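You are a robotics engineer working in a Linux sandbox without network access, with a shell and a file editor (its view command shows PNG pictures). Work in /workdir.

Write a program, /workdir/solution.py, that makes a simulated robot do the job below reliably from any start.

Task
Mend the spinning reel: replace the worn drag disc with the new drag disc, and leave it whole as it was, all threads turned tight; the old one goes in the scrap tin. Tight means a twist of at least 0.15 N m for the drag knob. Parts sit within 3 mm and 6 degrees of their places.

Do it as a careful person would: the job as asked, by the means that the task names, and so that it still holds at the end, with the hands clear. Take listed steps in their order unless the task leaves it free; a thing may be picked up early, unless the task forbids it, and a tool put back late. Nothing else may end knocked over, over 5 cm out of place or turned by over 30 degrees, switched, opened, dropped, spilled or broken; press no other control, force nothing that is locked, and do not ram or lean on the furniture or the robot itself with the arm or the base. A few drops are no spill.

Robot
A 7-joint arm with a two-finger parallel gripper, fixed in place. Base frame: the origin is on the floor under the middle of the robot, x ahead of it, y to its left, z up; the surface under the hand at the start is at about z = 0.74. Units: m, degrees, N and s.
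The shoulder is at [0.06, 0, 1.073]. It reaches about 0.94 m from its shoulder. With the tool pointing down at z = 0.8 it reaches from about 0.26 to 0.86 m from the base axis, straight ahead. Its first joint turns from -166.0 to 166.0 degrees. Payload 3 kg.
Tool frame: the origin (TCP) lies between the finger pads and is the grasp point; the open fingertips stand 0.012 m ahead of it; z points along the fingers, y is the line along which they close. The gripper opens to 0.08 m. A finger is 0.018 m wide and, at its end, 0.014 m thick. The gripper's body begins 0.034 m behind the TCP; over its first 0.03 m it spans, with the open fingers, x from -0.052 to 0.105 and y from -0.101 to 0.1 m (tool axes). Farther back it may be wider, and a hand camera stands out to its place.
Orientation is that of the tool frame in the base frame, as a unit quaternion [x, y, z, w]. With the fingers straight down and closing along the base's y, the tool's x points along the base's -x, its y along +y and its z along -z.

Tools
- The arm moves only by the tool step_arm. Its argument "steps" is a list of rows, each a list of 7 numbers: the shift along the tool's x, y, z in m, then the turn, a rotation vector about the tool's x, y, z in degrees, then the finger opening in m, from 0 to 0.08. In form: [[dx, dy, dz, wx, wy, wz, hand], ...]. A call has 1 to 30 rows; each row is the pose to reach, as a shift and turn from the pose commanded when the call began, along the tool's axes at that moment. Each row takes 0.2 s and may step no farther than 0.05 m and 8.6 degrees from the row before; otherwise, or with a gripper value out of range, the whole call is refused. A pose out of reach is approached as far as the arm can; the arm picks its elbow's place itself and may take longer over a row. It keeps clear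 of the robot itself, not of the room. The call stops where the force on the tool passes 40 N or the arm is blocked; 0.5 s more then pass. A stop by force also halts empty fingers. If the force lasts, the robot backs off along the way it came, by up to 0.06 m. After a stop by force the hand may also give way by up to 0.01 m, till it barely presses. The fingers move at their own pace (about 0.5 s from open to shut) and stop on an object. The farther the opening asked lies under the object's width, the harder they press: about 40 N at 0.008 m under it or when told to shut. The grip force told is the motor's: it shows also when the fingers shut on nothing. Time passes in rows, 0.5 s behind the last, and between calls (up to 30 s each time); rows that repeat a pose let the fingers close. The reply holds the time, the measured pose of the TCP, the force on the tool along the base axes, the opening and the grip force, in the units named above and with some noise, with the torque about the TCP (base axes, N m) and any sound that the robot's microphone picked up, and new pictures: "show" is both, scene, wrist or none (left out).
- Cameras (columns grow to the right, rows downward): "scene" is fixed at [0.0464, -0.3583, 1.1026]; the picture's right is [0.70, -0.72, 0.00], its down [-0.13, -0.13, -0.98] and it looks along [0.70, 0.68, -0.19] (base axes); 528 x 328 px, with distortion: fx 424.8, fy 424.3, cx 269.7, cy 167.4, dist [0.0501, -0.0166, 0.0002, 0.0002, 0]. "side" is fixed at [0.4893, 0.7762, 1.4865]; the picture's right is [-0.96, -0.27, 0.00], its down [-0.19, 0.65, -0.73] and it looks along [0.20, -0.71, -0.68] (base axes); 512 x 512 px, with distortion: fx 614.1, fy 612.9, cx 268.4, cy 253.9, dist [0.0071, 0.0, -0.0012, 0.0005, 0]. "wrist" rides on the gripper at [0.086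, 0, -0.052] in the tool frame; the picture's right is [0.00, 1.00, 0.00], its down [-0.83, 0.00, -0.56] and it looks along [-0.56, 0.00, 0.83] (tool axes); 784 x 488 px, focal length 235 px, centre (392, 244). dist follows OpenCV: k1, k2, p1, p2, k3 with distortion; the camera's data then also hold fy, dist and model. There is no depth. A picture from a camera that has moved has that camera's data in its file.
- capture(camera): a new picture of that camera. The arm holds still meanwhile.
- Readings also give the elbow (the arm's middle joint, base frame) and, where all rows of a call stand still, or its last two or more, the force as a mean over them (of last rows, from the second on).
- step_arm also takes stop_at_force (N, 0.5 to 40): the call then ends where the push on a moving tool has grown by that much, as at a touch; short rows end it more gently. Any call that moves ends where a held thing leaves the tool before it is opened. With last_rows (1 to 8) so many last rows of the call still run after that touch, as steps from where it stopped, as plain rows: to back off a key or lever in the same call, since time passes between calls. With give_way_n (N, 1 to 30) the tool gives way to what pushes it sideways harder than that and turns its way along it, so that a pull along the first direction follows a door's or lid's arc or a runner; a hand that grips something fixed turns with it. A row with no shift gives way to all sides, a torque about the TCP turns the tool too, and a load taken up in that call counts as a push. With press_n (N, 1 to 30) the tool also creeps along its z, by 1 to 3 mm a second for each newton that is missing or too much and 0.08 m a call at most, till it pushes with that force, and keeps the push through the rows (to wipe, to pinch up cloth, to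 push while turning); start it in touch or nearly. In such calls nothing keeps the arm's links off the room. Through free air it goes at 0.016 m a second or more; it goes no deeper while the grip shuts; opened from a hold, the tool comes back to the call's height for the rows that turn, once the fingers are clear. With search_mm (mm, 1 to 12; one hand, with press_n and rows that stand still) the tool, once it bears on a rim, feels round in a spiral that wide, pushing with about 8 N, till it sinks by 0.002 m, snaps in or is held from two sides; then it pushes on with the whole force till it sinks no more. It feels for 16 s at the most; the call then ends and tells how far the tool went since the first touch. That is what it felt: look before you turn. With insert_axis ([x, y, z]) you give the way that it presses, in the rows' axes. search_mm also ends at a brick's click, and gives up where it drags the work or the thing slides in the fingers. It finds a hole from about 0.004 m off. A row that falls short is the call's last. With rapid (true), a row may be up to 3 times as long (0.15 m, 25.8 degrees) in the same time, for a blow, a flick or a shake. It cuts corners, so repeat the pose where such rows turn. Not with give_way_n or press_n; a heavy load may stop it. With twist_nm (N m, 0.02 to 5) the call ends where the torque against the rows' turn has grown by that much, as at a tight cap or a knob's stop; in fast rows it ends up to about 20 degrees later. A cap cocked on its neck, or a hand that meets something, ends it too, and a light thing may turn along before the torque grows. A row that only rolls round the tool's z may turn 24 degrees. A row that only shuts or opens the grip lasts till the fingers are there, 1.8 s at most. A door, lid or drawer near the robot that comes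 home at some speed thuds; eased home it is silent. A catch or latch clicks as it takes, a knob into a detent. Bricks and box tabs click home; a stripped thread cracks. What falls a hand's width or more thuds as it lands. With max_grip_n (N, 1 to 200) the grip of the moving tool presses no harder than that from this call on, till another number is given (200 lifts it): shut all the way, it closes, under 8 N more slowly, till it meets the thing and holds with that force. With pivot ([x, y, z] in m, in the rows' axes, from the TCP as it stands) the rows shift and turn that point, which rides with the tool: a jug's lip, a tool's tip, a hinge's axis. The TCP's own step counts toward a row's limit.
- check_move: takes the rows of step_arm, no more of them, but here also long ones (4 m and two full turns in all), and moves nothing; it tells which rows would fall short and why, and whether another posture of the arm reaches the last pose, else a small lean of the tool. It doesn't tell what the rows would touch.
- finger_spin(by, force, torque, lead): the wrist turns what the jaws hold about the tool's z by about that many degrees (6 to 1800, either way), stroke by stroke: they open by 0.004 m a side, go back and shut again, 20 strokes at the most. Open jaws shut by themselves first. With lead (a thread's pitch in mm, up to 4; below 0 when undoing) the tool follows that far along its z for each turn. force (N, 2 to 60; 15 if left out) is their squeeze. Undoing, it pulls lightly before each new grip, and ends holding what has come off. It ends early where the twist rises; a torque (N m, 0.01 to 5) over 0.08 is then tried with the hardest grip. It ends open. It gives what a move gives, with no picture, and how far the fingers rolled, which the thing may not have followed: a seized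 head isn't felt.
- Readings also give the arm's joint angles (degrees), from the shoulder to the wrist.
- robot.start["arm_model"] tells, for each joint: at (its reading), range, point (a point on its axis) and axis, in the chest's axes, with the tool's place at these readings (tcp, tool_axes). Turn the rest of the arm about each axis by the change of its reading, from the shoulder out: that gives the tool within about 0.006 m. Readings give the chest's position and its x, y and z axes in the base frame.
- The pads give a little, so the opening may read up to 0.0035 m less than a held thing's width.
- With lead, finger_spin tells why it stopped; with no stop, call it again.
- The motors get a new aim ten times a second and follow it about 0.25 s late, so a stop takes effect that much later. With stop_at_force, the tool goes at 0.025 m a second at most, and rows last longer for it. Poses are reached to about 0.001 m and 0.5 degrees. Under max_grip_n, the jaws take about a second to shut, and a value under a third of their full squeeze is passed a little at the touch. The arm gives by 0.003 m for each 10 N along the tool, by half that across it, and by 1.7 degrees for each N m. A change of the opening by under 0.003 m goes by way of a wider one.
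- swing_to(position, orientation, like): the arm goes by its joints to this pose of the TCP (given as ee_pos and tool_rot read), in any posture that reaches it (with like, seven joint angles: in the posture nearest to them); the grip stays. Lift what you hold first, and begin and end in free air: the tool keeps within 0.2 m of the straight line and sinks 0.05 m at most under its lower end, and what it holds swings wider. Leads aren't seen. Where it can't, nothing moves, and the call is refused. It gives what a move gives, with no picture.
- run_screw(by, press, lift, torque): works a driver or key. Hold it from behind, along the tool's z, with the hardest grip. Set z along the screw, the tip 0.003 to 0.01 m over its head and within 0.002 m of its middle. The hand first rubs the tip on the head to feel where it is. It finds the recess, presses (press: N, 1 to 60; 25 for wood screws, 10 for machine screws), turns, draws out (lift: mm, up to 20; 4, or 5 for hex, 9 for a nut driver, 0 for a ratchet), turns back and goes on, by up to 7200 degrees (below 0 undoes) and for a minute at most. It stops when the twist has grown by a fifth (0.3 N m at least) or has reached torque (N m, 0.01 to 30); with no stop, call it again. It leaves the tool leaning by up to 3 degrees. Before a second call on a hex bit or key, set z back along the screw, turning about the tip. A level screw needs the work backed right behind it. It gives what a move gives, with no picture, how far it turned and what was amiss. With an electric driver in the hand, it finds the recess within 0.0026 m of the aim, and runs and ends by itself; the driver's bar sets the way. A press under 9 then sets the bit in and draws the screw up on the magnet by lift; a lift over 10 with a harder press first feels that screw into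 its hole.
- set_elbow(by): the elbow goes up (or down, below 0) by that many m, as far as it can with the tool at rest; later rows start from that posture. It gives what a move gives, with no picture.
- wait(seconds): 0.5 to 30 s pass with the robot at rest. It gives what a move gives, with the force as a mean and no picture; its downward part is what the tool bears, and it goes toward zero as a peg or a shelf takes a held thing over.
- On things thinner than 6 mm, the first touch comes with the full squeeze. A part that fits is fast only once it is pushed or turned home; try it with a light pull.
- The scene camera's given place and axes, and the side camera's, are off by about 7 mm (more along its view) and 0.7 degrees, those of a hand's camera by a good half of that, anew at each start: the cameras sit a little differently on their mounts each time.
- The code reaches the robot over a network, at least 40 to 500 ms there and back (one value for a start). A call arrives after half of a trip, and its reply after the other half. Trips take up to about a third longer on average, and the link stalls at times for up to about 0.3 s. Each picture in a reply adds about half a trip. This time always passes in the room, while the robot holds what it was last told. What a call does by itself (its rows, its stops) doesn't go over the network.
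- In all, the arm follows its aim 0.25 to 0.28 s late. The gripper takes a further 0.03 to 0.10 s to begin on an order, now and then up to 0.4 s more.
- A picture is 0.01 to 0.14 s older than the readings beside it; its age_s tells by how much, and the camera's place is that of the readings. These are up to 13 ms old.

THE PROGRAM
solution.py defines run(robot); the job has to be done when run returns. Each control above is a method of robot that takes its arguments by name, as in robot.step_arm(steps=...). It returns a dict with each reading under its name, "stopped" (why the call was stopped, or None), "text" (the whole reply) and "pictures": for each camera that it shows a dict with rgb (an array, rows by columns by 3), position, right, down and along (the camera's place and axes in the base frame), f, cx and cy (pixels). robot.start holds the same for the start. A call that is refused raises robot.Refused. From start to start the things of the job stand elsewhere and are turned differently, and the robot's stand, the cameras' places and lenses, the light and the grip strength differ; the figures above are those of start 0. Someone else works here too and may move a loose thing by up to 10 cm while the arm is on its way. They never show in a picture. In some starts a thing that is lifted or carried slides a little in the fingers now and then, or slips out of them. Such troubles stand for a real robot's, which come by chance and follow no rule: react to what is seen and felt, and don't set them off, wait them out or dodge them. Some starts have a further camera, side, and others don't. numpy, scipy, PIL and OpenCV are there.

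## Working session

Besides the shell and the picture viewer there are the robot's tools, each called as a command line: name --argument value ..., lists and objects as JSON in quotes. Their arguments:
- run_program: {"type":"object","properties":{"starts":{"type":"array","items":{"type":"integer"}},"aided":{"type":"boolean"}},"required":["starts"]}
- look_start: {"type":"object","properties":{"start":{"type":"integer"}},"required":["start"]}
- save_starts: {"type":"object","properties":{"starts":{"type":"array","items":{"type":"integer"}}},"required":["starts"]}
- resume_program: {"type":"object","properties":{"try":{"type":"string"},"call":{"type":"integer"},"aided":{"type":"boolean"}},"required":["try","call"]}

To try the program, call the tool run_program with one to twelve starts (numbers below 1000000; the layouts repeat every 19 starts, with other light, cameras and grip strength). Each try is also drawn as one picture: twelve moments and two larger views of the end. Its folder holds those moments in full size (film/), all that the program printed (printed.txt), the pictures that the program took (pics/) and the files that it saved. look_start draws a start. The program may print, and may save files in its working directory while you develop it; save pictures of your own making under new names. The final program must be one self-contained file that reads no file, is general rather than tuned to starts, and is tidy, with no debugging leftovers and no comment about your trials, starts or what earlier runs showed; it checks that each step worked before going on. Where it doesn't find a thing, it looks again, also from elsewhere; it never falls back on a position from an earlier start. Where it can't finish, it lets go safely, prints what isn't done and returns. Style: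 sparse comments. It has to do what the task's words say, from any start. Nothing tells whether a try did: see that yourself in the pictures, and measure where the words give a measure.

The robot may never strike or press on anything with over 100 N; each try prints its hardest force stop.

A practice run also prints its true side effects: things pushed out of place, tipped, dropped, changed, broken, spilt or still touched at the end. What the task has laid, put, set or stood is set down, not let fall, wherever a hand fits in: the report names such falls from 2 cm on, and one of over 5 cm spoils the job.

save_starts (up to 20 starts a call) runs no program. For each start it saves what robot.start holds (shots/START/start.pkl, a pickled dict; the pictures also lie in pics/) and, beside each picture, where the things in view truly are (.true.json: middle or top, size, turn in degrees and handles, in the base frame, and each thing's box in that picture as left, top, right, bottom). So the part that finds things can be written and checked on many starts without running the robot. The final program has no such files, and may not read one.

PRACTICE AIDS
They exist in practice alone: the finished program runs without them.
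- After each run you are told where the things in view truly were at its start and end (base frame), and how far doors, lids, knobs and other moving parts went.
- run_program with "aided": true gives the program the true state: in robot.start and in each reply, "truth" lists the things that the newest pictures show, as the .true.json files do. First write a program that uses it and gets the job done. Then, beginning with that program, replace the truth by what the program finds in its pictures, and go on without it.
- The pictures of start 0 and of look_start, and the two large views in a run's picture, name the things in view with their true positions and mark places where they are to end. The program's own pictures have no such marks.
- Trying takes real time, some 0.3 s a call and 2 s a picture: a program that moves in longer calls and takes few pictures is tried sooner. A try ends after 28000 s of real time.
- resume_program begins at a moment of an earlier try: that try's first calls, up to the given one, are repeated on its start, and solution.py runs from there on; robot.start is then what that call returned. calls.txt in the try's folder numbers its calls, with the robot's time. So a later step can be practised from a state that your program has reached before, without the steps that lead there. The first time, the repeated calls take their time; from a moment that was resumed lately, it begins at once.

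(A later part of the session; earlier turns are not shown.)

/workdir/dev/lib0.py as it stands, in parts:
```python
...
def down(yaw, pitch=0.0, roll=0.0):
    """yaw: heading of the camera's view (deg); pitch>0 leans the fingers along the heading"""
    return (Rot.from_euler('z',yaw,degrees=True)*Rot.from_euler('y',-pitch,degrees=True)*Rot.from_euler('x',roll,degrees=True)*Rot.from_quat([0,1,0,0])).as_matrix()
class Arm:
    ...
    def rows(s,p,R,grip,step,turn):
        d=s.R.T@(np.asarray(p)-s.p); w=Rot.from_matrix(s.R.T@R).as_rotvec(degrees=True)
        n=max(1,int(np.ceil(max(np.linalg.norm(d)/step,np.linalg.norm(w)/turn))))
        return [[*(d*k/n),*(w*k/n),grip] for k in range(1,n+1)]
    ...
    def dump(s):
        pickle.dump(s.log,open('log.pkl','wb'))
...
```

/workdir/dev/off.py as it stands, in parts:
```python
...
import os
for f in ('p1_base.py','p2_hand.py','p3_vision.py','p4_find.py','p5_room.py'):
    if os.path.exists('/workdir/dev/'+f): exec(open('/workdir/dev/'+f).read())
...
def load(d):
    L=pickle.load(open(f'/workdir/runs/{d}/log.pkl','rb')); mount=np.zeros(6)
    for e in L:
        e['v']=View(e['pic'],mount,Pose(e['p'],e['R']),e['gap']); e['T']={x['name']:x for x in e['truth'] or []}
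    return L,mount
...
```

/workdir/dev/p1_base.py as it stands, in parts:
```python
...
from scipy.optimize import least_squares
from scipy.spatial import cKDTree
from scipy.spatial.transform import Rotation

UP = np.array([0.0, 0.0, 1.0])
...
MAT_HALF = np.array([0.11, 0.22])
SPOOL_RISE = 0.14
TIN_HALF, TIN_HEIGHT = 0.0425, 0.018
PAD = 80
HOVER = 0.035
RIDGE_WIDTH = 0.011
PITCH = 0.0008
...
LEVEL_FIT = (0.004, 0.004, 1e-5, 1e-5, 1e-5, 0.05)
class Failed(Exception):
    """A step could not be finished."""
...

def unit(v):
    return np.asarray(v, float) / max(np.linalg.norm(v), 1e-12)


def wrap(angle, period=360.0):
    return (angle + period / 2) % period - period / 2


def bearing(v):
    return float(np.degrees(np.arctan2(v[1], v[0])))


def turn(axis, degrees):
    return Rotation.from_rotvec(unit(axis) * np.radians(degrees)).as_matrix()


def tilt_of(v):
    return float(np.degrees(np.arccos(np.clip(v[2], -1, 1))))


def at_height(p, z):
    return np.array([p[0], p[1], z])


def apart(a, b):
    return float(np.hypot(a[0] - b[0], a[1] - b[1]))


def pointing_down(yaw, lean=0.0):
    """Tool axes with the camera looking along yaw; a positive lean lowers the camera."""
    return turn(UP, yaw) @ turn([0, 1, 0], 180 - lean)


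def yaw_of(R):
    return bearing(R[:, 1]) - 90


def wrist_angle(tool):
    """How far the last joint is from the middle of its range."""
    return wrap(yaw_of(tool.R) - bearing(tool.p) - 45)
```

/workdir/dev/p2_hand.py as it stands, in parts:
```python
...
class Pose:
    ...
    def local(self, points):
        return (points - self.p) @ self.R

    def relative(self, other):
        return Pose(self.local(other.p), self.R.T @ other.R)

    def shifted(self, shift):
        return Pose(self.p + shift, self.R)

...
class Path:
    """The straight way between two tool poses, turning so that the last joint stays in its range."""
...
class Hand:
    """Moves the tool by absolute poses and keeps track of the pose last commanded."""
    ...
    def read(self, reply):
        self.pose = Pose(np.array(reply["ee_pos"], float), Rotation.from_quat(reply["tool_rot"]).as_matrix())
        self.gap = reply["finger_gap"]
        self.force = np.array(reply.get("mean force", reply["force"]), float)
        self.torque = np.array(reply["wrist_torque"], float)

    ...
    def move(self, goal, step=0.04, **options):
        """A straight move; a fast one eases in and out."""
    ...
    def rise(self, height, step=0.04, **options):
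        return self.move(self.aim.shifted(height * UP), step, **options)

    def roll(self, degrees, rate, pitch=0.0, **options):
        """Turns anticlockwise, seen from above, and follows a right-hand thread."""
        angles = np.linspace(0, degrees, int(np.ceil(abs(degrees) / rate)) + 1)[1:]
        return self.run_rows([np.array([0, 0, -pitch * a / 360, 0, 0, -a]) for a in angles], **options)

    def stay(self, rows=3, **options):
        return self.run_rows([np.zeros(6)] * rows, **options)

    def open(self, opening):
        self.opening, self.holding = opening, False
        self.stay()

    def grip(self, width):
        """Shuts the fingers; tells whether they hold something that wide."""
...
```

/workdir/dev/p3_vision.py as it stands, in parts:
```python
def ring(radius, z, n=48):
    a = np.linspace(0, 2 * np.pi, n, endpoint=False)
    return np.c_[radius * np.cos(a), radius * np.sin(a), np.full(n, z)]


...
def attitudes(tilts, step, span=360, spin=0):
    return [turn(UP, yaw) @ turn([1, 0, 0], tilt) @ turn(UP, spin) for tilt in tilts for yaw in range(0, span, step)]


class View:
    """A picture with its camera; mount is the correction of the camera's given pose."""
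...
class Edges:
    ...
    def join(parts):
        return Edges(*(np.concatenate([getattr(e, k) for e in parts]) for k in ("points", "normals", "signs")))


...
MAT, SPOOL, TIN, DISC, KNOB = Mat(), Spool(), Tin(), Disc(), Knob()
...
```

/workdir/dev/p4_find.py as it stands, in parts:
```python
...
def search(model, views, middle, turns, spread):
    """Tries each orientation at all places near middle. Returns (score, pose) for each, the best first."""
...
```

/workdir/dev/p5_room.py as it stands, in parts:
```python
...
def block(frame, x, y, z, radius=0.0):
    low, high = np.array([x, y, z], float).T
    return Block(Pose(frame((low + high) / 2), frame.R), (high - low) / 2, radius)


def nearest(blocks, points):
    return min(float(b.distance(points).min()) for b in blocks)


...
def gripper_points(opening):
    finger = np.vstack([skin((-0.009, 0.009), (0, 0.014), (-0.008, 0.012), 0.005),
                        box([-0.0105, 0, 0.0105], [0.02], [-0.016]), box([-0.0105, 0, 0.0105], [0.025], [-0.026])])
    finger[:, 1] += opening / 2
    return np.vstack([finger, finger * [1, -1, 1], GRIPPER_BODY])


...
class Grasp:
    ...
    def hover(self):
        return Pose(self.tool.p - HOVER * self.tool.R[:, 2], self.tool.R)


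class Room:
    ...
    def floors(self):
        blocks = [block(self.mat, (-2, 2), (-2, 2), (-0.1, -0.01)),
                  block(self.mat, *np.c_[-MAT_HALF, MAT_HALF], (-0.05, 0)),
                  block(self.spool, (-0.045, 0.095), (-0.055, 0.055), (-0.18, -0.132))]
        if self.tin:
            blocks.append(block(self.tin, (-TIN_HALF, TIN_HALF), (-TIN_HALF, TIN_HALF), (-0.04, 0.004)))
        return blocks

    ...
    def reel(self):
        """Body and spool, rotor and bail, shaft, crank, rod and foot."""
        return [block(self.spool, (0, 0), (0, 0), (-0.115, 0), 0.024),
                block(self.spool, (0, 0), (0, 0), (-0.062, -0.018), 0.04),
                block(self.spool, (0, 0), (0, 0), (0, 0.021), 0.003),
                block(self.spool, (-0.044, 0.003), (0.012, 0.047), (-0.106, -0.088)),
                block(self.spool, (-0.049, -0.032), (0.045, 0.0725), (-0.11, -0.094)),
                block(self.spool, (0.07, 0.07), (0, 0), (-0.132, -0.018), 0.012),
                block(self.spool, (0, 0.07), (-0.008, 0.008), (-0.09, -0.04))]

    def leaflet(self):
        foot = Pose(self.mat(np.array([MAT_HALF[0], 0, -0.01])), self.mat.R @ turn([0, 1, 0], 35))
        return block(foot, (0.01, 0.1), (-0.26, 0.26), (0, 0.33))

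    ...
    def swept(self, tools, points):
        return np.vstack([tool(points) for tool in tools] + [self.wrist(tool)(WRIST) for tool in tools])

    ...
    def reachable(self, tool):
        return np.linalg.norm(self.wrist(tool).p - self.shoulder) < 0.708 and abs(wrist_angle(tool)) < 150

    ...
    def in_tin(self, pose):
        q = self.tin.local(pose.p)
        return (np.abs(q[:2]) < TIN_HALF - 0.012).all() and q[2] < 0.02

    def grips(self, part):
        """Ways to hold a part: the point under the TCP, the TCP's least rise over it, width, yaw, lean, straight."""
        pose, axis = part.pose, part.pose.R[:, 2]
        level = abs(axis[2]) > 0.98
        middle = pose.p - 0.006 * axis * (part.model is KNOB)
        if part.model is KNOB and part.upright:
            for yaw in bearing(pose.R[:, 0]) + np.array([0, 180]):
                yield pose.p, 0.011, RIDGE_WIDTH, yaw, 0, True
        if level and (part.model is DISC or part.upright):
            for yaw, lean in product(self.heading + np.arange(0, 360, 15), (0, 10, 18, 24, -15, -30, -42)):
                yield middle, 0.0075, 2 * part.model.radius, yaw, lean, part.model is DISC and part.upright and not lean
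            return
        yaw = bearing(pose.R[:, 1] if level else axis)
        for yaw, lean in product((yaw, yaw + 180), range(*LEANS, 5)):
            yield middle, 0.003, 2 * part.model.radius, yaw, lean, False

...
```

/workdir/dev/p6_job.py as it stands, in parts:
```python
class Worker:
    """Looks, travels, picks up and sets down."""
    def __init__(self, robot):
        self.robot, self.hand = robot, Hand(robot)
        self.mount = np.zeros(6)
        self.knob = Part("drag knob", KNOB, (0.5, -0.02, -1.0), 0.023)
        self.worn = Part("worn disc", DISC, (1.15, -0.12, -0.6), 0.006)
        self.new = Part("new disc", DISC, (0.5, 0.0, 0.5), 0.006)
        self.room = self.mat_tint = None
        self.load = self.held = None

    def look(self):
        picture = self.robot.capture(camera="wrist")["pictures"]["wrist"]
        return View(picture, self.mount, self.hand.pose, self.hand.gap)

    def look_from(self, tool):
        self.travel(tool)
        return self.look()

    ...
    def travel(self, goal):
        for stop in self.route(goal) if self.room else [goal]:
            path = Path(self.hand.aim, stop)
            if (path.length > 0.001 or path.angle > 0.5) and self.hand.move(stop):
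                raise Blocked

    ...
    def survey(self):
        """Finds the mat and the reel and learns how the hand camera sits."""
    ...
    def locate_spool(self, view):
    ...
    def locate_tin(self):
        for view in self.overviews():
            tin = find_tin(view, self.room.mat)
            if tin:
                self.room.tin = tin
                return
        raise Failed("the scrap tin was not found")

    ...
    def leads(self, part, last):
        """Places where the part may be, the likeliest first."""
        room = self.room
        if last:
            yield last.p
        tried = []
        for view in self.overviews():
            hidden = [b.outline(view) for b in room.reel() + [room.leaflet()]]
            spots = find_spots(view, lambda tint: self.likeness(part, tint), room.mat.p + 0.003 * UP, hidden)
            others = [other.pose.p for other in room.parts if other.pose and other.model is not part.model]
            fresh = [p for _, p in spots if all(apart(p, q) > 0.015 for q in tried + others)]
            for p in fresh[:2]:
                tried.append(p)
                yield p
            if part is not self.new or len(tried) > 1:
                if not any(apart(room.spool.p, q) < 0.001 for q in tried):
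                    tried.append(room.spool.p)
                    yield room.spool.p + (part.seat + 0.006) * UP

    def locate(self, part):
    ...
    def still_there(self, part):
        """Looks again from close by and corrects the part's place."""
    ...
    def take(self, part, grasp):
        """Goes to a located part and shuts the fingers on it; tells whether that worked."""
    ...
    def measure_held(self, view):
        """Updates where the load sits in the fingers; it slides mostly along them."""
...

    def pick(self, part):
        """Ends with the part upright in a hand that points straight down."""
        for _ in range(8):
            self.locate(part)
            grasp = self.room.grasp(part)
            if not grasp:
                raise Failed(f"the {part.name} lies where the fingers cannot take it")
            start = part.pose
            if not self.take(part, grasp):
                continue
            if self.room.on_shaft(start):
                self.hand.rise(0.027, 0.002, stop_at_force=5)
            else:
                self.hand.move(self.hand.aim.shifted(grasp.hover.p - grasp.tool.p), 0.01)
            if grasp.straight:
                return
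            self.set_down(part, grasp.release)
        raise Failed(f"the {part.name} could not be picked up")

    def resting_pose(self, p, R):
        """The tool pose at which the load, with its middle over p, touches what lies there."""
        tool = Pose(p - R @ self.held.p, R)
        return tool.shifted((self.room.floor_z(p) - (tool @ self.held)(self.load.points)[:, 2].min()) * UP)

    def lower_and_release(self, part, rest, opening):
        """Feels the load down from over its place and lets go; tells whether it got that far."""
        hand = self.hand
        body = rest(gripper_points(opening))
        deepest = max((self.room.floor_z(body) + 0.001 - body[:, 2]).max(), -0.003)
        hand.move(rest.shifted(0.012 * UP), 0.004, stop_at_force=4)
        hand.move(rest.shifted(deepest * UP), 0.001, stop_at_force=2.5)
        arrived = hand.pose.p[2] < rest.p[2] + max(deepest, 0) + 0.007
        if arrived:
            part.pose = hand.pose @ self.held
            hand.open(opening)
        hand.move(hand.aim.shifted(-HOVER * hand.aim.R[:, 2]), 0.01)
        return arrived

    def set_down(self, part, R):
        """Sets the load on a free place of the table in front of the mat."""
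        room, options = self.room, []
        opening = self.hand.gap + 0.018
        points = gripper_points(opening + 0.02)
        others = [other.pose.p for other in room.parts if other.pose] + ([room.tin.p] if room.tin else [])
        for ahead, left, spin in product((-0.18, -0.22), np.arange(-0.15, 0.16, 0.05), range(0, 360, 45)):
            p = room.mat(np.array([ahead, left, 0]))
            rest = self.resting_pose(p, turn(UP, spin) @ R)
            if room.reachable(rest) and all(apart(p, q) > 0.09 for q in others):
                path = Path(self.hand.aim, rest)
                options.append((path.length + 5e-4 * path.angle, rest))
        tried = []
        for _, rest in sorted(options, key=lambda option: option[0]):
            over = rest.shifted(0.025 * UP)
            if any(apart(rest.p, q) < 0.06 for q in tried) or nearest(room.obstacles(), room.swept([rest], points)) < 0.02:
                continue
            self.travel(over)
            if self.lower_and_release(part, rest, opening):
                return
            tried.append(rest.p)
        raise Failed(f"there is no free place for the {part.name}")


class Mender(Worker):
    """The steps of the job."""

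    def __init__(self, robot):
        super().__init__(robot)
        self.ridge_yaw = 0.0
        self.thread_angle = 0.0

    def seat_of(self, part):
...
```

```bash
cd /workdir/dev; python3 - <<'E'
s=open('p6_job.py').read()
s=s[:s.index('class Mender')]
s=s.replace('''other.pose and other.model is not part.model]''','''other.pose]''')
s=s.replace('''            if part is not self.new or len(tried) > 1:
                if not any(apart(room.spool.p, q) < 0.001 for q in tried):
                    tried.append(room.spool.p)
                    yield room.spool.p + (part.seat + 0.006) * UP
''','''            if all(apart(room.spool.p, q) > 0.001 for q in tried):
                tried.append(room.spool.p)
                yield room.spool.p + (part.seat + 0.006) * UP
''')
s=s.replace('''        self.load = self.held = None
''','''        self.load = self.held = self.grasp = None
''')
old=s[s.index('    def pick(self'):s.index('    def resting_pose')]
s=s.replace(old,'''    def pick(self, part):
        """Ends with the part upright in a hand that points straight down."""
        hand = self.hand
        for _ in range(10):
            if hand.holding:
                if self.grasp.straight:
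                    return
                self.set_down(self.grasp.release)
            self.locate(part)
            grasp = self.grasp = self.room.grasp(part)
            if not grasp:
                raise Failed(f"the {part.name} lies where the fingers cannot take it")
            on_shaft = self.room.on_shaft(part.pose)
            if not self.take(part, grasp):
                continue
            if on_shaft:
                hand.rise(0.027, 0.002, stop_at_force=5)
            else:
                hand.move(hand.aim.shifted(grasp.hover.p - grasp.tool.p), 0.01)
        raise Failed(f"the {part.name} could not be picked up")

''')
s=s.replace('def lower_and_release(self, part, rest, opening)','def lower_and_release(self, rest, opening)').replace('            part.pose = hand.pose @ self.held\n','            self.load.pose = hand.pose @ self.held\n')
s=s.replace('def set_down(self, part, R)','def set_down(self, R)').replace('self.lower_and_release(part, rest','self.lower_and_release(rest').replace('no free place for the {part.name}','no free place for the {self.load.name}')
open('p6_job.py','w').write(s)
s=open('p5_room.py').read()
s=s.replace('''(-0.18, -0.132))]
''','''(-0.18, -0.132)),
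                  block(self.spool, (-0.016, 0.016), (-0.016, 0.016), (-0.01, 0))]
''').replace('(-0.115, 0), 0.024','(-0.115, -0.003), 0.024').replace('(0, 0.021), 0.003','(0, SHAFT_RISE), 0.003')
open('p5_room.py','w').write(s)
s=open('p1_base.py').read()
s=s.replace('from scipy.spatial import cKDTree\n','').replace('SPOOL_RISE = 0.14\n','SPOOL_RISE = 0.14\nSHAFT_RISE = 0.021\nCAMERA = np.array([0.086, 0.0, -0.052])\nTIGHT = 0.28\n')
s=s.replace('''def unit(v)''','''class Blocked(Exception):
    """The hand met something that it did not expect."""


def unit(v)''')
open('p1_base.py','w').write(s)
E
cat > p7_mend.py <<'E'
class Mender(Worker):
    """The steps of the job; each tells whether it worked and can be run again."""

    def __init__(self, robot):
        super().__init__(robot)
        self.ridge_yaw = 0.0
        self.thread_length = 0.0
        self.thread_left = 0.0

    def seat_of(self, part):
        return self.room.spool.p + part.seat * UP

    def over_reel(self, yaw=0.0):
        return Pose(at_height(self.room.spool.p, self.room.travel_z), pointing_down(self.room.heading + yaw))

    def views_of_reel(self):
        self.locate_spool(self.look_from(self.over_reel()))
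        return [self.look_from(self.over_reel(yaw)) for yaw in (60, -10)]

    def see_mounted(self, part, views):
        """Finds a part on the shaft; tells whether it is there."""
        turns = attitudes([0], 10, 180) if part is self.knob else [np.eye(3)]
        pose = search(part.model, views, self.seat_of(part) + 0.003 * UP, turns, [0.001, 0.001, 0.006])[0][1]
        pose, share = fit(part.model, views, pose, (0.001, 0.001, 0.002, 1e-5, 1e-5, 0.1))
        if share > 0.4:
            part.pose = pose
        return share > 0.4

    def seated(self, part):
        return (self.see_mounted(part, self.views_of_reel())
                and np.linalg.norm(part.pose.p - self.seat_of(part)) < 0.002)

    def look_round(self):
        views = self.survey()
        if not self.see_mounted(self.knob, views[1:]):
            return False
        self.ridge_yaw = bearing(self.knob.pose.R[:, 0])
        self.worn.pose = Pose(self.seat_of(self.worn), np.eye(3))
        if not self.room.tin:
            self.locate_tin()
        self.locate(self.new)
        return True

    def grip_ridge(self, least):
        """Grips the mounted knob, with the wrist's angle within half a turn above least."""
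        hand = self.hand

        def grasp():
            knob = self.knob.pose
            tool = Pose(at_height(self.room.spool.p, knob.p[2] + 0.0115), pointing_down(bearing(knob.R[:, 0])))
            return tool if least <= wrist_angle(tool) < least + 180 else Pose(tool.p, turn(UP, 180) @ tool.R)

        hand.opening = 0.046
        if np.linalg.norm(grasp().p - hand.aim.p) < 0.008:
            back = wrist_angle(grasp()) - wrist_angle(hand.aim)
            if abs(back) > 10:
                hand.roll(back, 23)
            hand.move(grasp(), 0.001)
        else:
            self.travel(grasp().shifted(0.03 * UP))
            if not self.locate_spool(self.look()) or hand.move(grasp(), 0.003, stop_at_force=4):
                raise Blocked
        self.load, self.held = self.knob, hand.pose.relative(self.knob.pose)
        if not hand.grip(RIDGE_WIDTH):
            raise Blocked

    def turn_knob(self, degrees, rate, **options):
        """Returns how far the held knob went and why it stopped."""
        hand, before = self.hand, wrist_angle(self.hand.pose)
        stopped = hand.roll(degrees, rate, PITCH, **options)
        turned = wrist_angle(hand.pose) - before
        self.knob.pose = Pose(self.knob.pose.p + PITCH * turned / 360 * UP, turn(UP, yaw_of(hand.pose.R)))
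        return abs(turned), stopped

    def knob_is_fast(self):
        """A light pull; a knob that comes along is left raised."""
        hand, start = self.hand, self.hand.aim
        if hand.rise(0.005, 0.0004, stop_at_force=2) or hand.pose.p[2] < start.p[2] + 0.003:
            hand.move(start, 0.001)
            return True
        self.knob.pose = None
        return False

    def take_knob_off(self):
        hand = self.hand
        if not hand.holding:
            if not self.knob.pose:
                self.locate(self.knob)
            if not self.room.on_shaft(self.knob.pose):
                if self.room.in_the_way(self.knob.pose):
                    self.pick(self.knob)
                    self.set_down(hand.aim.R)
                return True
            self.unscrew()
            hand.rise(0.014, 0.003, stop_at_force=5)
        self.set_down(pointing_down(yaw_of(hand.aim.R)))
        return True

    def unscrew(self):
        hand = self.hand
        for _ in range(40):
            self.grip_ridge(-140)
            angle = wrist_angle(hand.aim)
            turned, _ = self.turn_knob(180 if angle < -70 else 90 - angle, 18 if self.thread_length else 6.5)
            if not self.knob_is_fast():
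                return
            self.thread_length += turned
            hand.open(0.046)
        raise Failed("the drag knob does not come off")

    def scrap_worn_disc(self):
        room, worn = self.room, self.worn
        self.pick(worn)
        points, options = gripper_points(0.036), []
        for quarter in range(4):
            rest = self.resting_pose(room.tin.p, pointing_down(bearing(room.tin.R[:, 0]) + 90 * quarter))
            for lean in (0, 15):
                leaning = self.resting_pose(room.tin.p, pointing_down(yaw_of(rest.R), lean))
                space = nearest(room.reel() + [room.leaflet()], room.swept([leaning], points))
                if room.reachable(leaning) and space > 0.004:
                    cost = lean * 1e-3 + 1e-5 * Path(self.hand.aim, leaning).angle - min(space, 0.025)
                    options.append((cost, leaning))
        if not options:
            raise Failed("the hand does not fit into the scrap tin")
        R = min(options, key=lambda option: option[0])[1].R
        view = self.look_from(self.resting_pose(room.tin.p, R).shifted(HOVER * UP))
        tin, share = fit(TIN, [view], room.tin, LEVEL_FIT, (8, 5, 3, 2))
        if share < 0.4:
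            self.locate_tin()
            return False
        room.tin = tin
        self.measure_held(view)
        return (self.lower_and_release(self.resting_pose(tin.p, R), 0.036) and self.still_there(worn)
                and fit(TIN, [self.look()], tin, LEVEL_FIT)[1] > 0.4 and room.in_tin(worn.pose))

    def aim_at_shaft(self, R):
        """Holds the load over the shaft and returns the tool pose that would seat it, or None."""
        room, part = self.room, self.load
        for _ in range(3):
            clear = SHAFT_RISE + 0.011 + part.model.height / 2
            view = self.look_from(Pose(room.spool.p + clear * UP - R @ self.held.p, R))
            if self.locate_spool(view) and self.measure_held(view):
                mouth = self.held(np.array([0, 0, -part.model.height / 2]))
                return Pose(self.seat_of(part) - part.model.height / 2 * UP - R @ mouth, R)
        self.set_down(R)
        return None

    def fit_new_disc(self):
        hand, new = self.hand, self.new
        self.pick(new)
        seat = self.aim_at_shaft(pointing_down(self.room.heading))
        if not seat:
            return False
        hand.move(seat.shifted((SHAFT_RISE + 0.003) * UP), 0.001, stop_at_force=3)
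        hand.move(seat.shifted(-0.002 * UP), 0.001, stop_at_force=3)
        if hand.pose.p[2] > seat.p[2] + 0.012:
            hand.stay(5, press_n=6, search_mm=4)
        for _ in range(2):
            height = hand.pose.p[2] - seat.p[2]
            if 0.001 < height < 0.016:
                hand.rise(-height - 0.002, 0.001, stop_at_force=5)
        if hand.pose.p[2] > seat.p[2] + 0.01:
            hand.rise(0.02, 0.002)
            return False
        new.pose = Pose(self.seat_of(new), np.eye(3))
        hand.open(0.044)
        hand.rise(0.03, 0.01)
        return self.seated(new)

    def start_knob(self):
        """Sets the knob on the shaft and turns it until its thread holds."""
        hand, knob = self.hand, self.knob
        self.pick(knob)
        tool = self.over_reel(self.ridge_yaw + 16 - self.room.heading)
        angle = wrist_angle(tool)
        R = turn(UP, np.clip(angle % 180, 40, 140) - angle) @ tool.R
        for offset in np.vstack([np.zeros((2, 3)), ring(0.0013, 0, 6), ring(0.0024, 0, 8)]):
            seat = self.aim_at_shaft(R)
            if not seat:
                return False
            hand.move(seat.shifted(offset + 0.011 * UP), 0.001, stop_at_force=2.5)
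            hand.move(seat.shifted(offset + 0.002 * UP), 0.0005, stop_at_force=2.5)
            knob.pose = hand.pose @ self.held
            turned, _ = self.turn_knob(-179, 9, press_n=4)
            knob.pose = Pose(at_height(self.room.spool.p, (hand.pose @ self.held).p[2]), knob.pose.R)
            if self.knob_is_fast():
                self.thread_left = self.thread_length - turned
                hand.open(0.046)
                return True
            hand.rise(0.008, 0.003)
        return False

    def tighten_knob(self):
        hand, stops = self.hand, 0
        for _ in range(40):
            quick = self.thread_left > 80
            self.grip_ridge(-40 if quick else -60)
            angle = wrist_angle(hand.aim)
            if quick:
                stroke = min(180 if angle > 70 else angle + 90, self.thread_left - 40)
                turned, stopped = self.turn_knob(-stroke, 18, twist_nm=0.4)
            else:
                turned, stopped = self.turn_knob(-70, 2.4, twist_nm=0.2 if stops else TIGHT)
            self.thread_left = 0 if stopped else self.thread_left - turned
            hand.open(0.046)
            if stops and stopped and turned < 12:
                hand.rise(0.03, 0.01)
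                return self.seated(self.knob)
            stops = bool(stopped) and not quick
        raise Failed("the drag knob does not get tight")

    def recover(self):
        hand = self.hand
        hand.read(self.robot.wait(seconds=2))
        if not hand.holding or self.load.pose:
            hand.open(max(hand.gap + 0.008, 0.036))
        hand.move(hand.aim.shifted(-0.03 * hand.aim.R[:, 2]), 0.01, stop_at_force=6)

    def persist(self, step, tries=8):
        for _ in range(tries):
            try:
                if step():
                    return
            except Slipped:
                self.load.pose = None
                self.recover()
            except Blocked:
                self.recover()
        raise Failed("it did not work in several tries")

    def withdraw(self):
        room = self.room
        if self.hand.holding:
            self.set_down(pointing_down(yaw_of(self.hand.aim.R)))
        if room:
            self.travel(Pose(room.mat(np.array([-0.2, 0, 0.33])), pointing_down(room.heading)))
        return True


def run(robot):
    mender = Mender(robot)
    steps = [("find the reel and its parts", mender.look_round),
             ("take the drag knob off", mender.take_knob_off),
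             ("put the worn disc in the scrap tin", mender.scrap_worn_disc),
             ("fit the new disc", mender.fit_new_disc),
             ("put the drag knob back", mender.start_knob),
             ("turn the drag knob tight", mender.tighten_knob)]
    for index, (_, step) in enumerate(steps):
        try:
            mender.persist(step)
        except (Failed, robot.Refused) as reason:
            print(f"Stopped: {reason}. Not done: {'; '.join(name for name, _ in steps[index:])}.")
            break
    else:
        print("The new disc is fitted, the drag knob is tight and the worn disc lies in the scrap tin.")
    try:
        mender.persist(mender.withdraw, tries=3)
    except (Failed, robot.Refused) as reason:
        print(f"The hand could not withdraw: {reason}.")
E
python3 - <<'E'
s=open('/workdir/dev/p5_room.py').read()
s=s.replace('''    def grips(self''','''    def in_the_way(self, pose):
        return pose.p[2] > self.mat.p[2] + 0.06 or apart(pose.p, self.tin.p) < 0.07

    def grips(self''')
open('/workdir/dev/p5_room.py','w').write(s)
E
cat > dbg.py <<'E'


# ---- development only ----
import pickle, traceback, time as _time
np.set_printoptions(precision=1, suppress=True, linewidth=200)
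_LOG = []; _ST = {}
def _say(*a): print('%5.0f' % _ST.get('t', 0), *a)
_read = Hand.read
def _r(self, reply):
    _read(self, reply); _ST['t'] = reply['time']; _ST['reply'] = reply
    if reply.get('stopped') and _ST.get('verbose', 1): _say('      stop:', reply['stopped'][:90], 'z %.4f' % self.pose.p[2], self.force, '%.2f' % self.torque[2])
Hand.read = _r
def _look(self):
    d = self.robot.capture(camera="wrist"); picture = d["pictures"]["wrist"]
    _ST['truth'] = {x['name']: x for x in d.get('truth') or []}
    _LOG.append(dict(tag=_ST.get('fn', ''), pic=picture, p=self.hand.pose.p, R=self.hand.pose.R, gap=self.hand.gap, truth=d.get('truth'), t=_ST.get('t'), mount=self.mount.copy()))
    return View(picture, self.mount, self.hand.pose, self.hand.gap)
Worker.look = _look
_NAMES = {'drag knob': 'drag knob', 'worn disc': 'worn drag disc', 'new disc': 'new drag disc'}
def _desc(part, pose):
    t = _ST.get('truth', {}).get(_NAMES[part.name]); out = part.name[:4]
    if pose is not None: out += ' %s tilt %.0f' % (_ST['w'].room.spool.local(pose.p) * 1000, tilt_of(pose.R[:, 2]))
    if t: out += ' | true tilt %d ' % t['tilt'] + (str((pose.p - t['centre']) * 1000) if pose is not None else str(_ST['w'].room.spool.local(np.array(t['centre'])) * 1000))
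    return out
_fit = fit
def fit(*a, **k):
    r = _fit(*a, **k); _ST.setdefault('shares', []).append(round(r[1], 2)); return r
def _wrap(cls, name, tell):
    f = getattr(cls, name)
    def g(self, *a, **k):
        old = _ST.get('fn'); _ST['fn'] = name; _ST['shares'] = []; n = len(_LOG)
        if isinstance(self, Worker): _ST['w'] = self
        try: r = f(self, *a, **k)
        except (Slipped, Blocked) as e:
            if not hasattr(e, 'told'): e.told = 1; _say('!!', type(e).__name__, 'in', name, _ST['w'].room.spool.local(_ST['w'].hand.pose.p) * 1000)
            raise
        finally: _ST['fn'] = old
        s = tell(self, r, *a)
        if s is not None: _say(name, s, _ST['shares'][-5:] or '', '#%d' % (len(_LOG) - 1))
        return r
    setattr(cls, name, g)
_wrap(Worker, 'survey', lambda s, r: '%s h %.1f' % (s.room.spool.p * 1000, s.room.heading))
_wrap(Worker, 'recognise', lambda s, r, part, views, p: ('NO at %s ' % (s.room.spool.local(p) * 1000) if r is None else '') + _desc(part, r))
_wrap(Worker, 'still_there', lambda s, r, part: '%s %s' % (r, _desc(part, part.pose)))
_wrap(Worker, 'take', lambda s, r, part, g: '%s yaw %.0f lean %.0f gap %.4f held %s' % (r, wrap(yaw_of(g.tool.R) - s.room.heading), -np.degrees(np.arcsin(g.tool.R[2, 0])) , s.hand.gap, s.held.p * 1000 if r else ''))
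_wrap(Worker, 'measure_held', lambda s, r, v: '%s %s %s' % (r, s.held.p * 1000, _desc(s.load, v.tool @ s.held)))
_wrap(Worker, 'locate_spool', lambda s, r, v: '%s %s' % (r, s.room.spool.p * 1000))
_wrap(Worker, 'locate_tin', lambda s, r: s.room.spool.local(s.room.tin.p) * 1000)
_wrap(Worker, 'lower_and_release', lambda s, r, rest, o: '%s %s' % (r, _desc(s.load, s.load.pose)))
_wrap(Worker, 'travel', lambda s, r, g: None)
_wrap(Worker, 'pick', lambda s, r, g: None)
_wrap(Mender, 'see_mounted', lambda s, r, part, v: '%s %s yaw %.0f' % (r, _desc(part, part.pose), wrap(bearing(part.pose.R[:, 0]) - s.ridge_yaw, 180) if part.pose else 0))
_wrap(Mender, 'turn_knob', lambda s, r, *a: '%.0f of %.0f %s' % (r[0], a[0], r[1]) if r[1] or a[1] < 10 else None)
_wrap(Mender, 'knob_is_fast', lambda s, r: None if r and _ST.get('fn') == 'take_knob_off' else '%s length %.0f' % (r, s.thread_length))
for _n in ('take_knob_off', 'scrap_worn_disc', 'fit_new_disc', 'start_knob', 'tighten_knob'): _wrap(Mender, _n, lambda s, r: '== %s' % r)
_kf = Mender.knob_is_fast
def _k(self):
    _ST['verbose'] = self.thread_length < 200
    try: return _kf(self)
    finally: _ST['verbose'] = 1
Mender.knob_is_fast = _k
_run = run
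def run(robot):
    t0 = _time.time()
    try: _run(robot)
    except Exception: print(traceback.format_exc())
    finally:
        w = _ST.get('w'); room = w and w.room
        pickle.dump(dict(log=_LOG, room=room and dict(mat=vars(room.mat), spool=vars(room.spool), tin=room.tin and vars(room.tin), tint=w.mat_tint)), open('log.pkl', 'wb'))
        print('real %.0f s cpu %.0f' % (_time.time() - t0, _time.process_time()))
E
cat > build.sh <<'E'
cd /workdir/dev; cat p1_base.py p2_hand.py p3_vision.py p4_find.py p5_room.py p6_job.py p7_mend.py "$@" > ../solution.py; python3 -m py_compile ../solution.py; wc -l ../solution.py
E
sed -i "s/'p5_room.py')/'p5_room.py','p6_job.py','p7_mend.py')/" off.py; bash build.sh dbg.py; python3 -m pyflakes ../solution.py 2>&1 | head
```

```text
1419 ../solution.py
python3.13: No module named pyflakes
```

run_program --starts '[6]' --aided true

```text
start 6: the program ran to its end; ended at 310 s after 143 calls; force stops 0; side effects: none; picture: runs/016_start6/film.png
truly, at the start (base frame, m): reel spool middle [0.705, 0.05, 0.869], turned -90.0 degrees; new drag disc middle [0.678, 0.224, 0.756], turned -144.0 degrees; drag knob middle [0.705, 0.05, 0.913], turned -90.0 degrees; worn drag disc middle [0.705, 0.05, 0.896], turned -90.0 degrees; scrap tin top [0.68, -0.11, 0.754], turned -90.0 degrees
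truly, at the end (base frame, m): reel spool middle [0.716, 0.031, 0.869], turned -71.0 degrees; new drag disc middle [0.678, 0.224, 0.756], turned -144.0 degrees; drag knob middle [0.715, 0.031, 0.917], turned 151.0 degrees; worn drag disc middle [0.716, 0.031, 0.896], turned -71.0 degrees; scrap tin top [0.68, -0.11, 0.754], turned -90.0 degrees; spinning reel middle [0.735, 0.047, 0.83], turned -72.0 degrees; reel board middle [0.72, 0.05, 0.748], turned -90.0 degrees; scrap tin middle [0.68, -0.11, 0.759], turned -90.0 degrees
   27 survey [704.6  51.  890. ] h 0.1 [0.52] #4
   27 see_mounted True drag [ 0.1 -0.  23. ] tilt 0 | true tilt 0 [-0.3  1.  -0. ] yaw 90 [0.77] #4
   50 recognise new  [ -26.6  174.  -134. ] tilt 0 | true tilt 0 [-0.3  0.9  0. ] [0.84, 0.84, 0.84, 0.84, 0.83] #7
   63 locate_spool True [704.5  51.  890. ] [1.0] #8
   74 turn_knob 180 of 180 None  #8
   76       stop: stopped in row 3: the force on the tool changed by as much as was asked; the commanded pos z 0.9249 [-0.7 -0.2  0.2] 0.00
   88       stop: stopped in row 3: the force on the tool changed by as much as was asked; the commanded pos z 0.9254 [ 1.7 -3.  -0.8] 0.03
  202 !! Blocked in take_knob_off [ 1.5  2.9 40. ]
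  224 locate_spool False [715.4  31.4 890. ] [0.95] #12
  224 !! Blocked in take_knob_off [-1.   0.6 69.9]
  235 locate_spool True [715.4  31.4 890. ] [1.0] #13
  240 !! Blocked in take_knob_off [ 0.2  0.1 38.4]
  247 locate_spool True [715.5  31.1 890. ] [1.0] #14
  252 !! Blocked in take_knob_off [-0.   0.6 39.2]
  258 locate_spool True [715.2  31.5 890. ] [1.0] #15
  264 !! Blocked in take_knob_off [ 0.4  0.1 38.2]
  270 locate_spool True [715.2  31.5 890. ] [1.0] #16
  276 !! Blocked in take_knob_off [ 0.1  0.1 39.1]
  283 locate_spool True [715.2  31.5 890. ] [1.0] #17
  288 !! Blocked in take_knob_off [ 0.2 -0.1 38.7]
  295 locate_spool True [715.1  31.4 890. ] [1.0] #18
  300 !! Blocked in take_knob_off [ 0.2  0.3 38.7]
Stopped: it did not work in several tries. Not done: take the drag knob off; put the worn disc in the scrap tin; fit the new disc; put the drag knob back; turn the drag knob tight.
real 287 s cpu 31
```

```bash
cd /workdir; wc -l dev/p?_*.py; sed -n 20,112p runs/016_start6/calls.txt | cut -c1-220
```

```text
   82 dev/p1_base.py
  109 dev/p2_hand.py
  277 dev/p3_vision.py
  126 dev/p4_find.py
  205 dev/p5_room.py
  291 dev/p6_job.py
  259 dev/p7_mend.py
 1349 total
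20 66.2 s step_arm
21 67.9 s step_arm
22 74.2 s step_arm
23 75.6 s step_arm
24 76.8 s step_arm
25 78.3 s step_arm
26 80.6 s step_arm
27 81.7 s step_arm
28 83.7 s step_arm
29 86.4 s step_arm
30 87.7 s step_arm
31 89.0 s step_arm
32 91.0 s step_arm
33 93.3 s step_arm
34 94.4 s step_arm
35 96.1 s step_arm
36 98.9 s step_arm
37 100.3 s step_arm
38 101.6 s step_arm
39 103.5 s step_arm
40 105.9 s step_arm
41 107.0 s step_arm
42 108.7 s step_arm
43 111.4 s step_arm
44 112.5 s step_arm
45 113.6 s step_arm
46 115.1 s step_arm
47 117.5 s step_arm
48 118.8 s step_arm
49 120.5 s step_arm
50 123.3 s step_arm
51 124.9 s step_arm
52 126.6 s step_arm
53 129.0 s step_arm
54 131.3 s step_arm
55 132.5 s step_arm
56 134.2 s step_arm
57 136.9 s step_arm
58 138.5 s step_arm
59 140.0 s step_arm
60 142.5 s step_arm
61 144.8 s step_arm
62 145.9 s step_arm
63 147.8 s step_arm
64 150.6 s step_arm
65 152.2 s step_arm
66 153.7 s step_arm
67 155.7 s step_arm
68 158.0 s step_arm
69 159.3 s step_arm
70 161.1 s step_arm
71 163.8 s step_arm
72 165.3 s step_arm
73 166.8 s step_arm
74 168.7 s step_arm
75 171.2 s step_arm
76 172.3 s step_arm
77 174.5 s step_arm
78 177.2 s step_arm
79 178.4 s step_arm
80 179.9 s step_arm
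81 182.4 s step_arm
82 184.8 s step_arm
83 186.2 s step_arm
84 187.9 s step_arm
85 190.6 s step_arm
86 192.6 s step_arm
87 194.3 s step_arm
88 196.7 s step_arm
89 199.0 s step_arm
90 200.5 s step_arm
91 202.2 s step_arm
92 204.9 s wait
93 206.9 s step_arm
94 209.3 s step_arm
95 211.2 s step_arm
96 211.4 s capture
97 215.8 s step_arm
98 216.0 s capture
99 220.6 s step_arm
100 220.8 s capture
101 223.8 s step_arm
102 224.0 s capture
103 226.9 s wait
104 228.4 s step_arm
105 230.8 s step_arm
106 234.8 s step_arm
107 235.0 s capture
108 238.3 s step_arm
109 240.1 s step_arm
110 242.8 s wait
111 244.3 s step_arm
112 246.7 s step_arm
```

View /workdir/runs/016_start6/film.png

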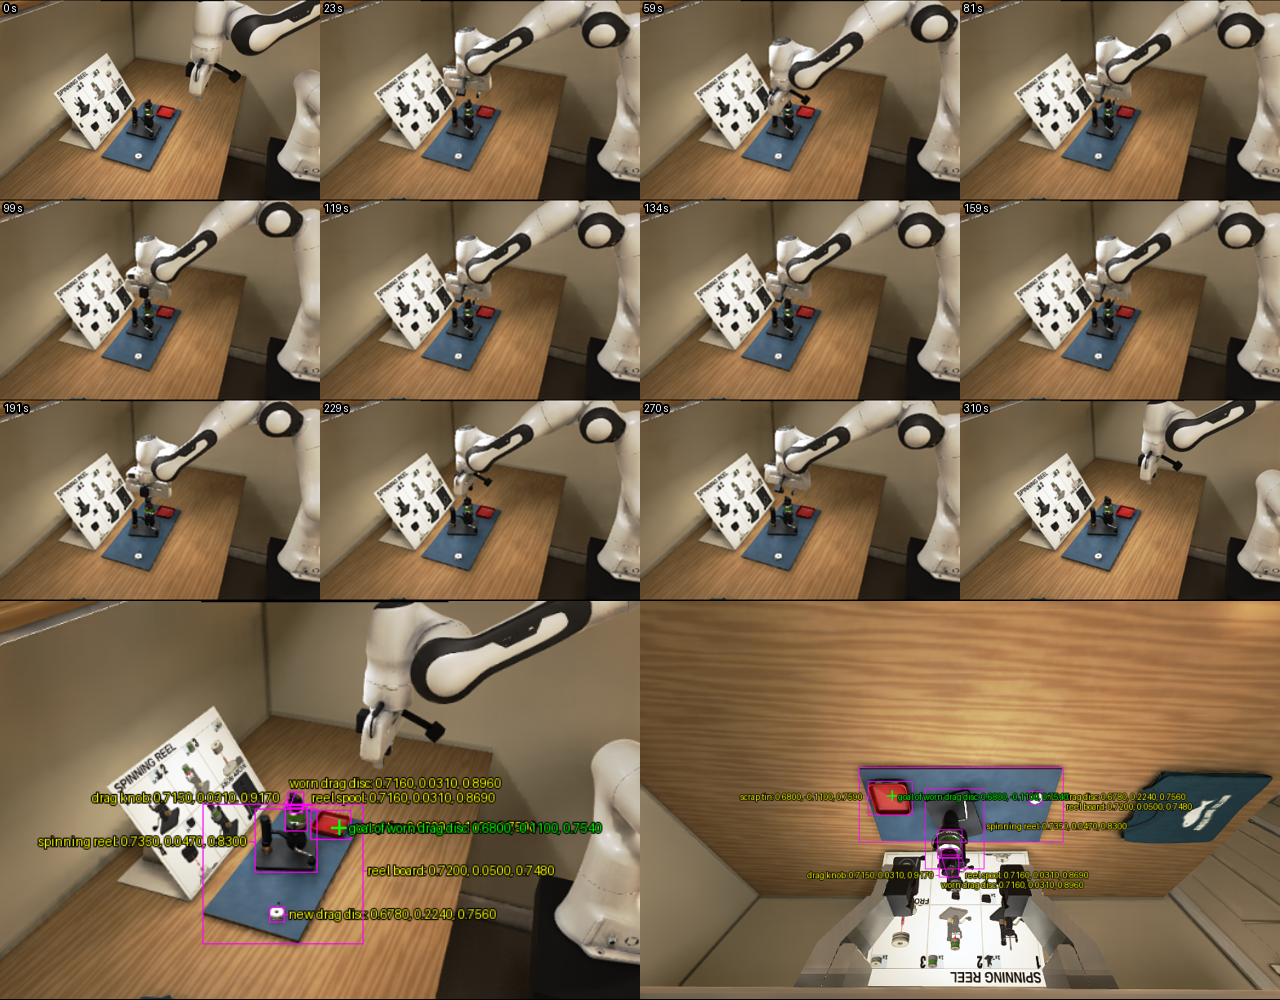

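```bash
cd /workdir/dev; cat > dbg2.py <<'E'
_rr = Hand.run_rows
def _run_rows(self, rows, free=False, **o):
    r = _rr(self, rows, free, **o); w = _ST.get('w')
    if w and w.room and _ST.get('fn') in ('take_knob_off', 'turn_knob', 'knob_is_fast', 'tighten_knob'):
        c = w.room.spool.p
        ex = ''
        if self.opening > 0 and len(rows) == 3 and not rows[-1].any():
            w.look(); t = _ST['truth'].get('reel spool'); k = _ST['truth'].get('drag knob'); ex = '\n                 TRUE %s %s knob %s %s' % (t['centre'], t['yaw'], k['centre'][2], k['yaw'])
        _say('   ', _ST['fn'][:6], len(rows), 'open' if self.opening else 'shut', 'M', (self.pose.p - c) * 1000, 'A', (self.aim.p - c) * 1000, 'w %.1f tilt %.1f' % (wrist_angle(self.pose), tilt_of(-self.pose.R[:, 2])), 'F', self.force, 'T %.2f %.2f %.2f' % tuple(self.torque), 'STOP' if r else '', ex)
    return r
Hand.run_rows = _run_rows
Mender.scrap_worn_disc = lambda self: 1 / 0
Worker.locate = lambda self, part: None
E
bash build.sh dbg.py dbg2.py
```

```text
1432 ../solution.py
```

run_program --starts '[6]' --aided true

```text
start 6: the program ran to its end; ended at 227 s after 120 calls; force stops 0; side effects: none; picture: runs/017_start6/film.png
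truly, at the start (base frame, m): reel spool middle [0.705, 0.05, 0.869], turned -90.0 degrees; new drag disc middle [0.678, 0.224, 0.756], turned -144.0 degrees; drag knob middle [0.705, 0.05, 0.913], turned -90.0 degrees; worn drag disc middle [0.705, 0.05, 0.896], turned -90.0 degrees; scrap tin top [0.68, -0.11, 0.754], turned -90.0 degrees
truly, at the end (base frame, m): reel spool middle [0.705, 0.053, 0.869], turned -87.0 degrees; new drag disc middle [0.678, 0.225, 0.756], turned -144.0 degrees; drag knob middle [0.54, -0.002, 0.751], turned 89.0 degrees; worn drag disc middle [0.705, 0.053, 0.896], turned -87.0 degrees; scrap tin top [0.68, -0.109, 0.754], turned -90.0 degrees; scrap tin middle [0.68, -0.109, 0.759], turned -90.0 degrees; reel board middle [0.72, 0.051, 0.748], turned -90.0 degrees; spinning reel middle [0.727, 0.063, 0.83], turned -87.0 degrees; spinning reel leaflet middle [0.973, 0.038, 0.873], turned -89.0 degrees
-0.4 -0.1] T 0.01 0.02 0.00  
                 TRUE [0.705, 0.053, 0.869] -87.0 knob 0.917 88.0
  186     take_k 8 open M [ 0.8  3.8 38.4] A [ 0.1  1.  39. ] w -140.7 tilt 1.1 F [ 0.4  1.3 -0.2] T -0.04 0.00 0.04  
  188     take_k 3 open M [ 0.   2.7 38.8] A [ 0.   1.1 38.8] w -140.0 tilt 0.8 F [-0.6 -0.5  0.1] T -0.01 0.05 0.00  
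  189     take_k 4 shut M [-0.4  2.7 38.6] A [ 0.   1.1 38.8] w -140.0 tilt 0.8 F [-1.9 -0.3  0.2] T 0.01 0.01 -0.04  
  192     turn_k 10 shut M [-0.1  1.9 39. ] A [ 0.   1.1 39.2] w 40.1 tilt 0.0 F [-3.4 -2.3  0.9] T -0.26 0.12 0.00  
  194     knob_i 14 shut M [-0.1  1.9 39. ] A [-0.1  1.9 39. ] w 39.9 tilt 0.3 F [ 0.5 -2.3  0.3] T -0.34 0.04 0.03 STOP 
  195     knob_i 2 shut M [-0.1  1.9 39. ] A [-0.   1.4 39.2] w 40.1 tilt 0.3 F [ 0.1 -0.5  0.6] T -0.57 0.07 -0.02  
  196     take_k 3 open M [-0.1  1.7 39. ] A [-0.   1.4 39.2] w 39.9 tilt 1.1 F [-0.3 -0.   0.1] T -0.03 0.02 -0.02  
                 TRUE [0.705, 0.053, 0.869] -87.0 knob 0.918 -90.0
  199     take_k 8 open M [-0.1  2.4 38.9] A [-0.   1.4 39.2] w -140.3 tilt 1.0 F [-0.5 -0.8 -0.6] T -0.01 -0.02 -0.01  
  200     take_k 3 open M [-0.2  0.7 39.5] A [-0.1  0.3 39.4] w -139.7 tilt 0.8 F [0.5 0.2 0. ] T 0.01 0.01 0.02  
  202     take_k 4 shut M [-0.1  0.7 39.5] A [-0.1  0.3 39.4] w -139.7 tilt 0.8 F [ 0.4 -0.1  0.1] T -0.02 0.03 -0.02  
  205     turn_k 10 shut M [-0.2  2.9 40.1] A [-0.1  0.3 39.8] w 40.5 tilt 1.1 F [0.1 2.9 0.7] T 0.06 0.00 0.01  
  208     knob_i 14 shut M [ 0.4  1.  45.2] A [ 0.1  0.6 44.9] w 40.1 tilt 0.8 F [-0.5  0.6  0.5] T 0.01 -0.05 0.00  
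  208 knob_is_fast False length 2163  #17
  210     take_k 6 shut M [ 0.5  0.2 58.1] A [ 0.3  0.4 58.6] w 40.2 tilt 0.8 F [-0.1 -0.3 -0.5] T -0.01 -0.02 0.02  
  223       stop: stopped in row 14: the force on the tool changed by as much as was asked; the commanded po z 0.7631 [-0.1 -0.1 -0.2] -0.01
  227 lower_and_release True drag [-164.9  -50.2 -138.4] tilt 1 | true tilt 0 [-165.3  -52.4 -166.7]  #17
  227 take_knob_off == True  #17
Traceback (most recent call last):
  File "solution.py", line 1414, in run
    try: _run(robot)
         ~~~~^^^^^^^
  File "solution.py", line 1340, in run
    mender.persist(step)
    ~~~~~~~~~~~~~~^^^^^^
  File "solution.py", line 1312, in persist
    if step():
       ~~~~^^
  File "solution.py", line 1431, in <lambda>
    Mender.scrap_worn_disc = lambda self: 1 / 0
                                          ~~^~~
ZeroDivisionError: division by zero

real 223 s cpu 14
```

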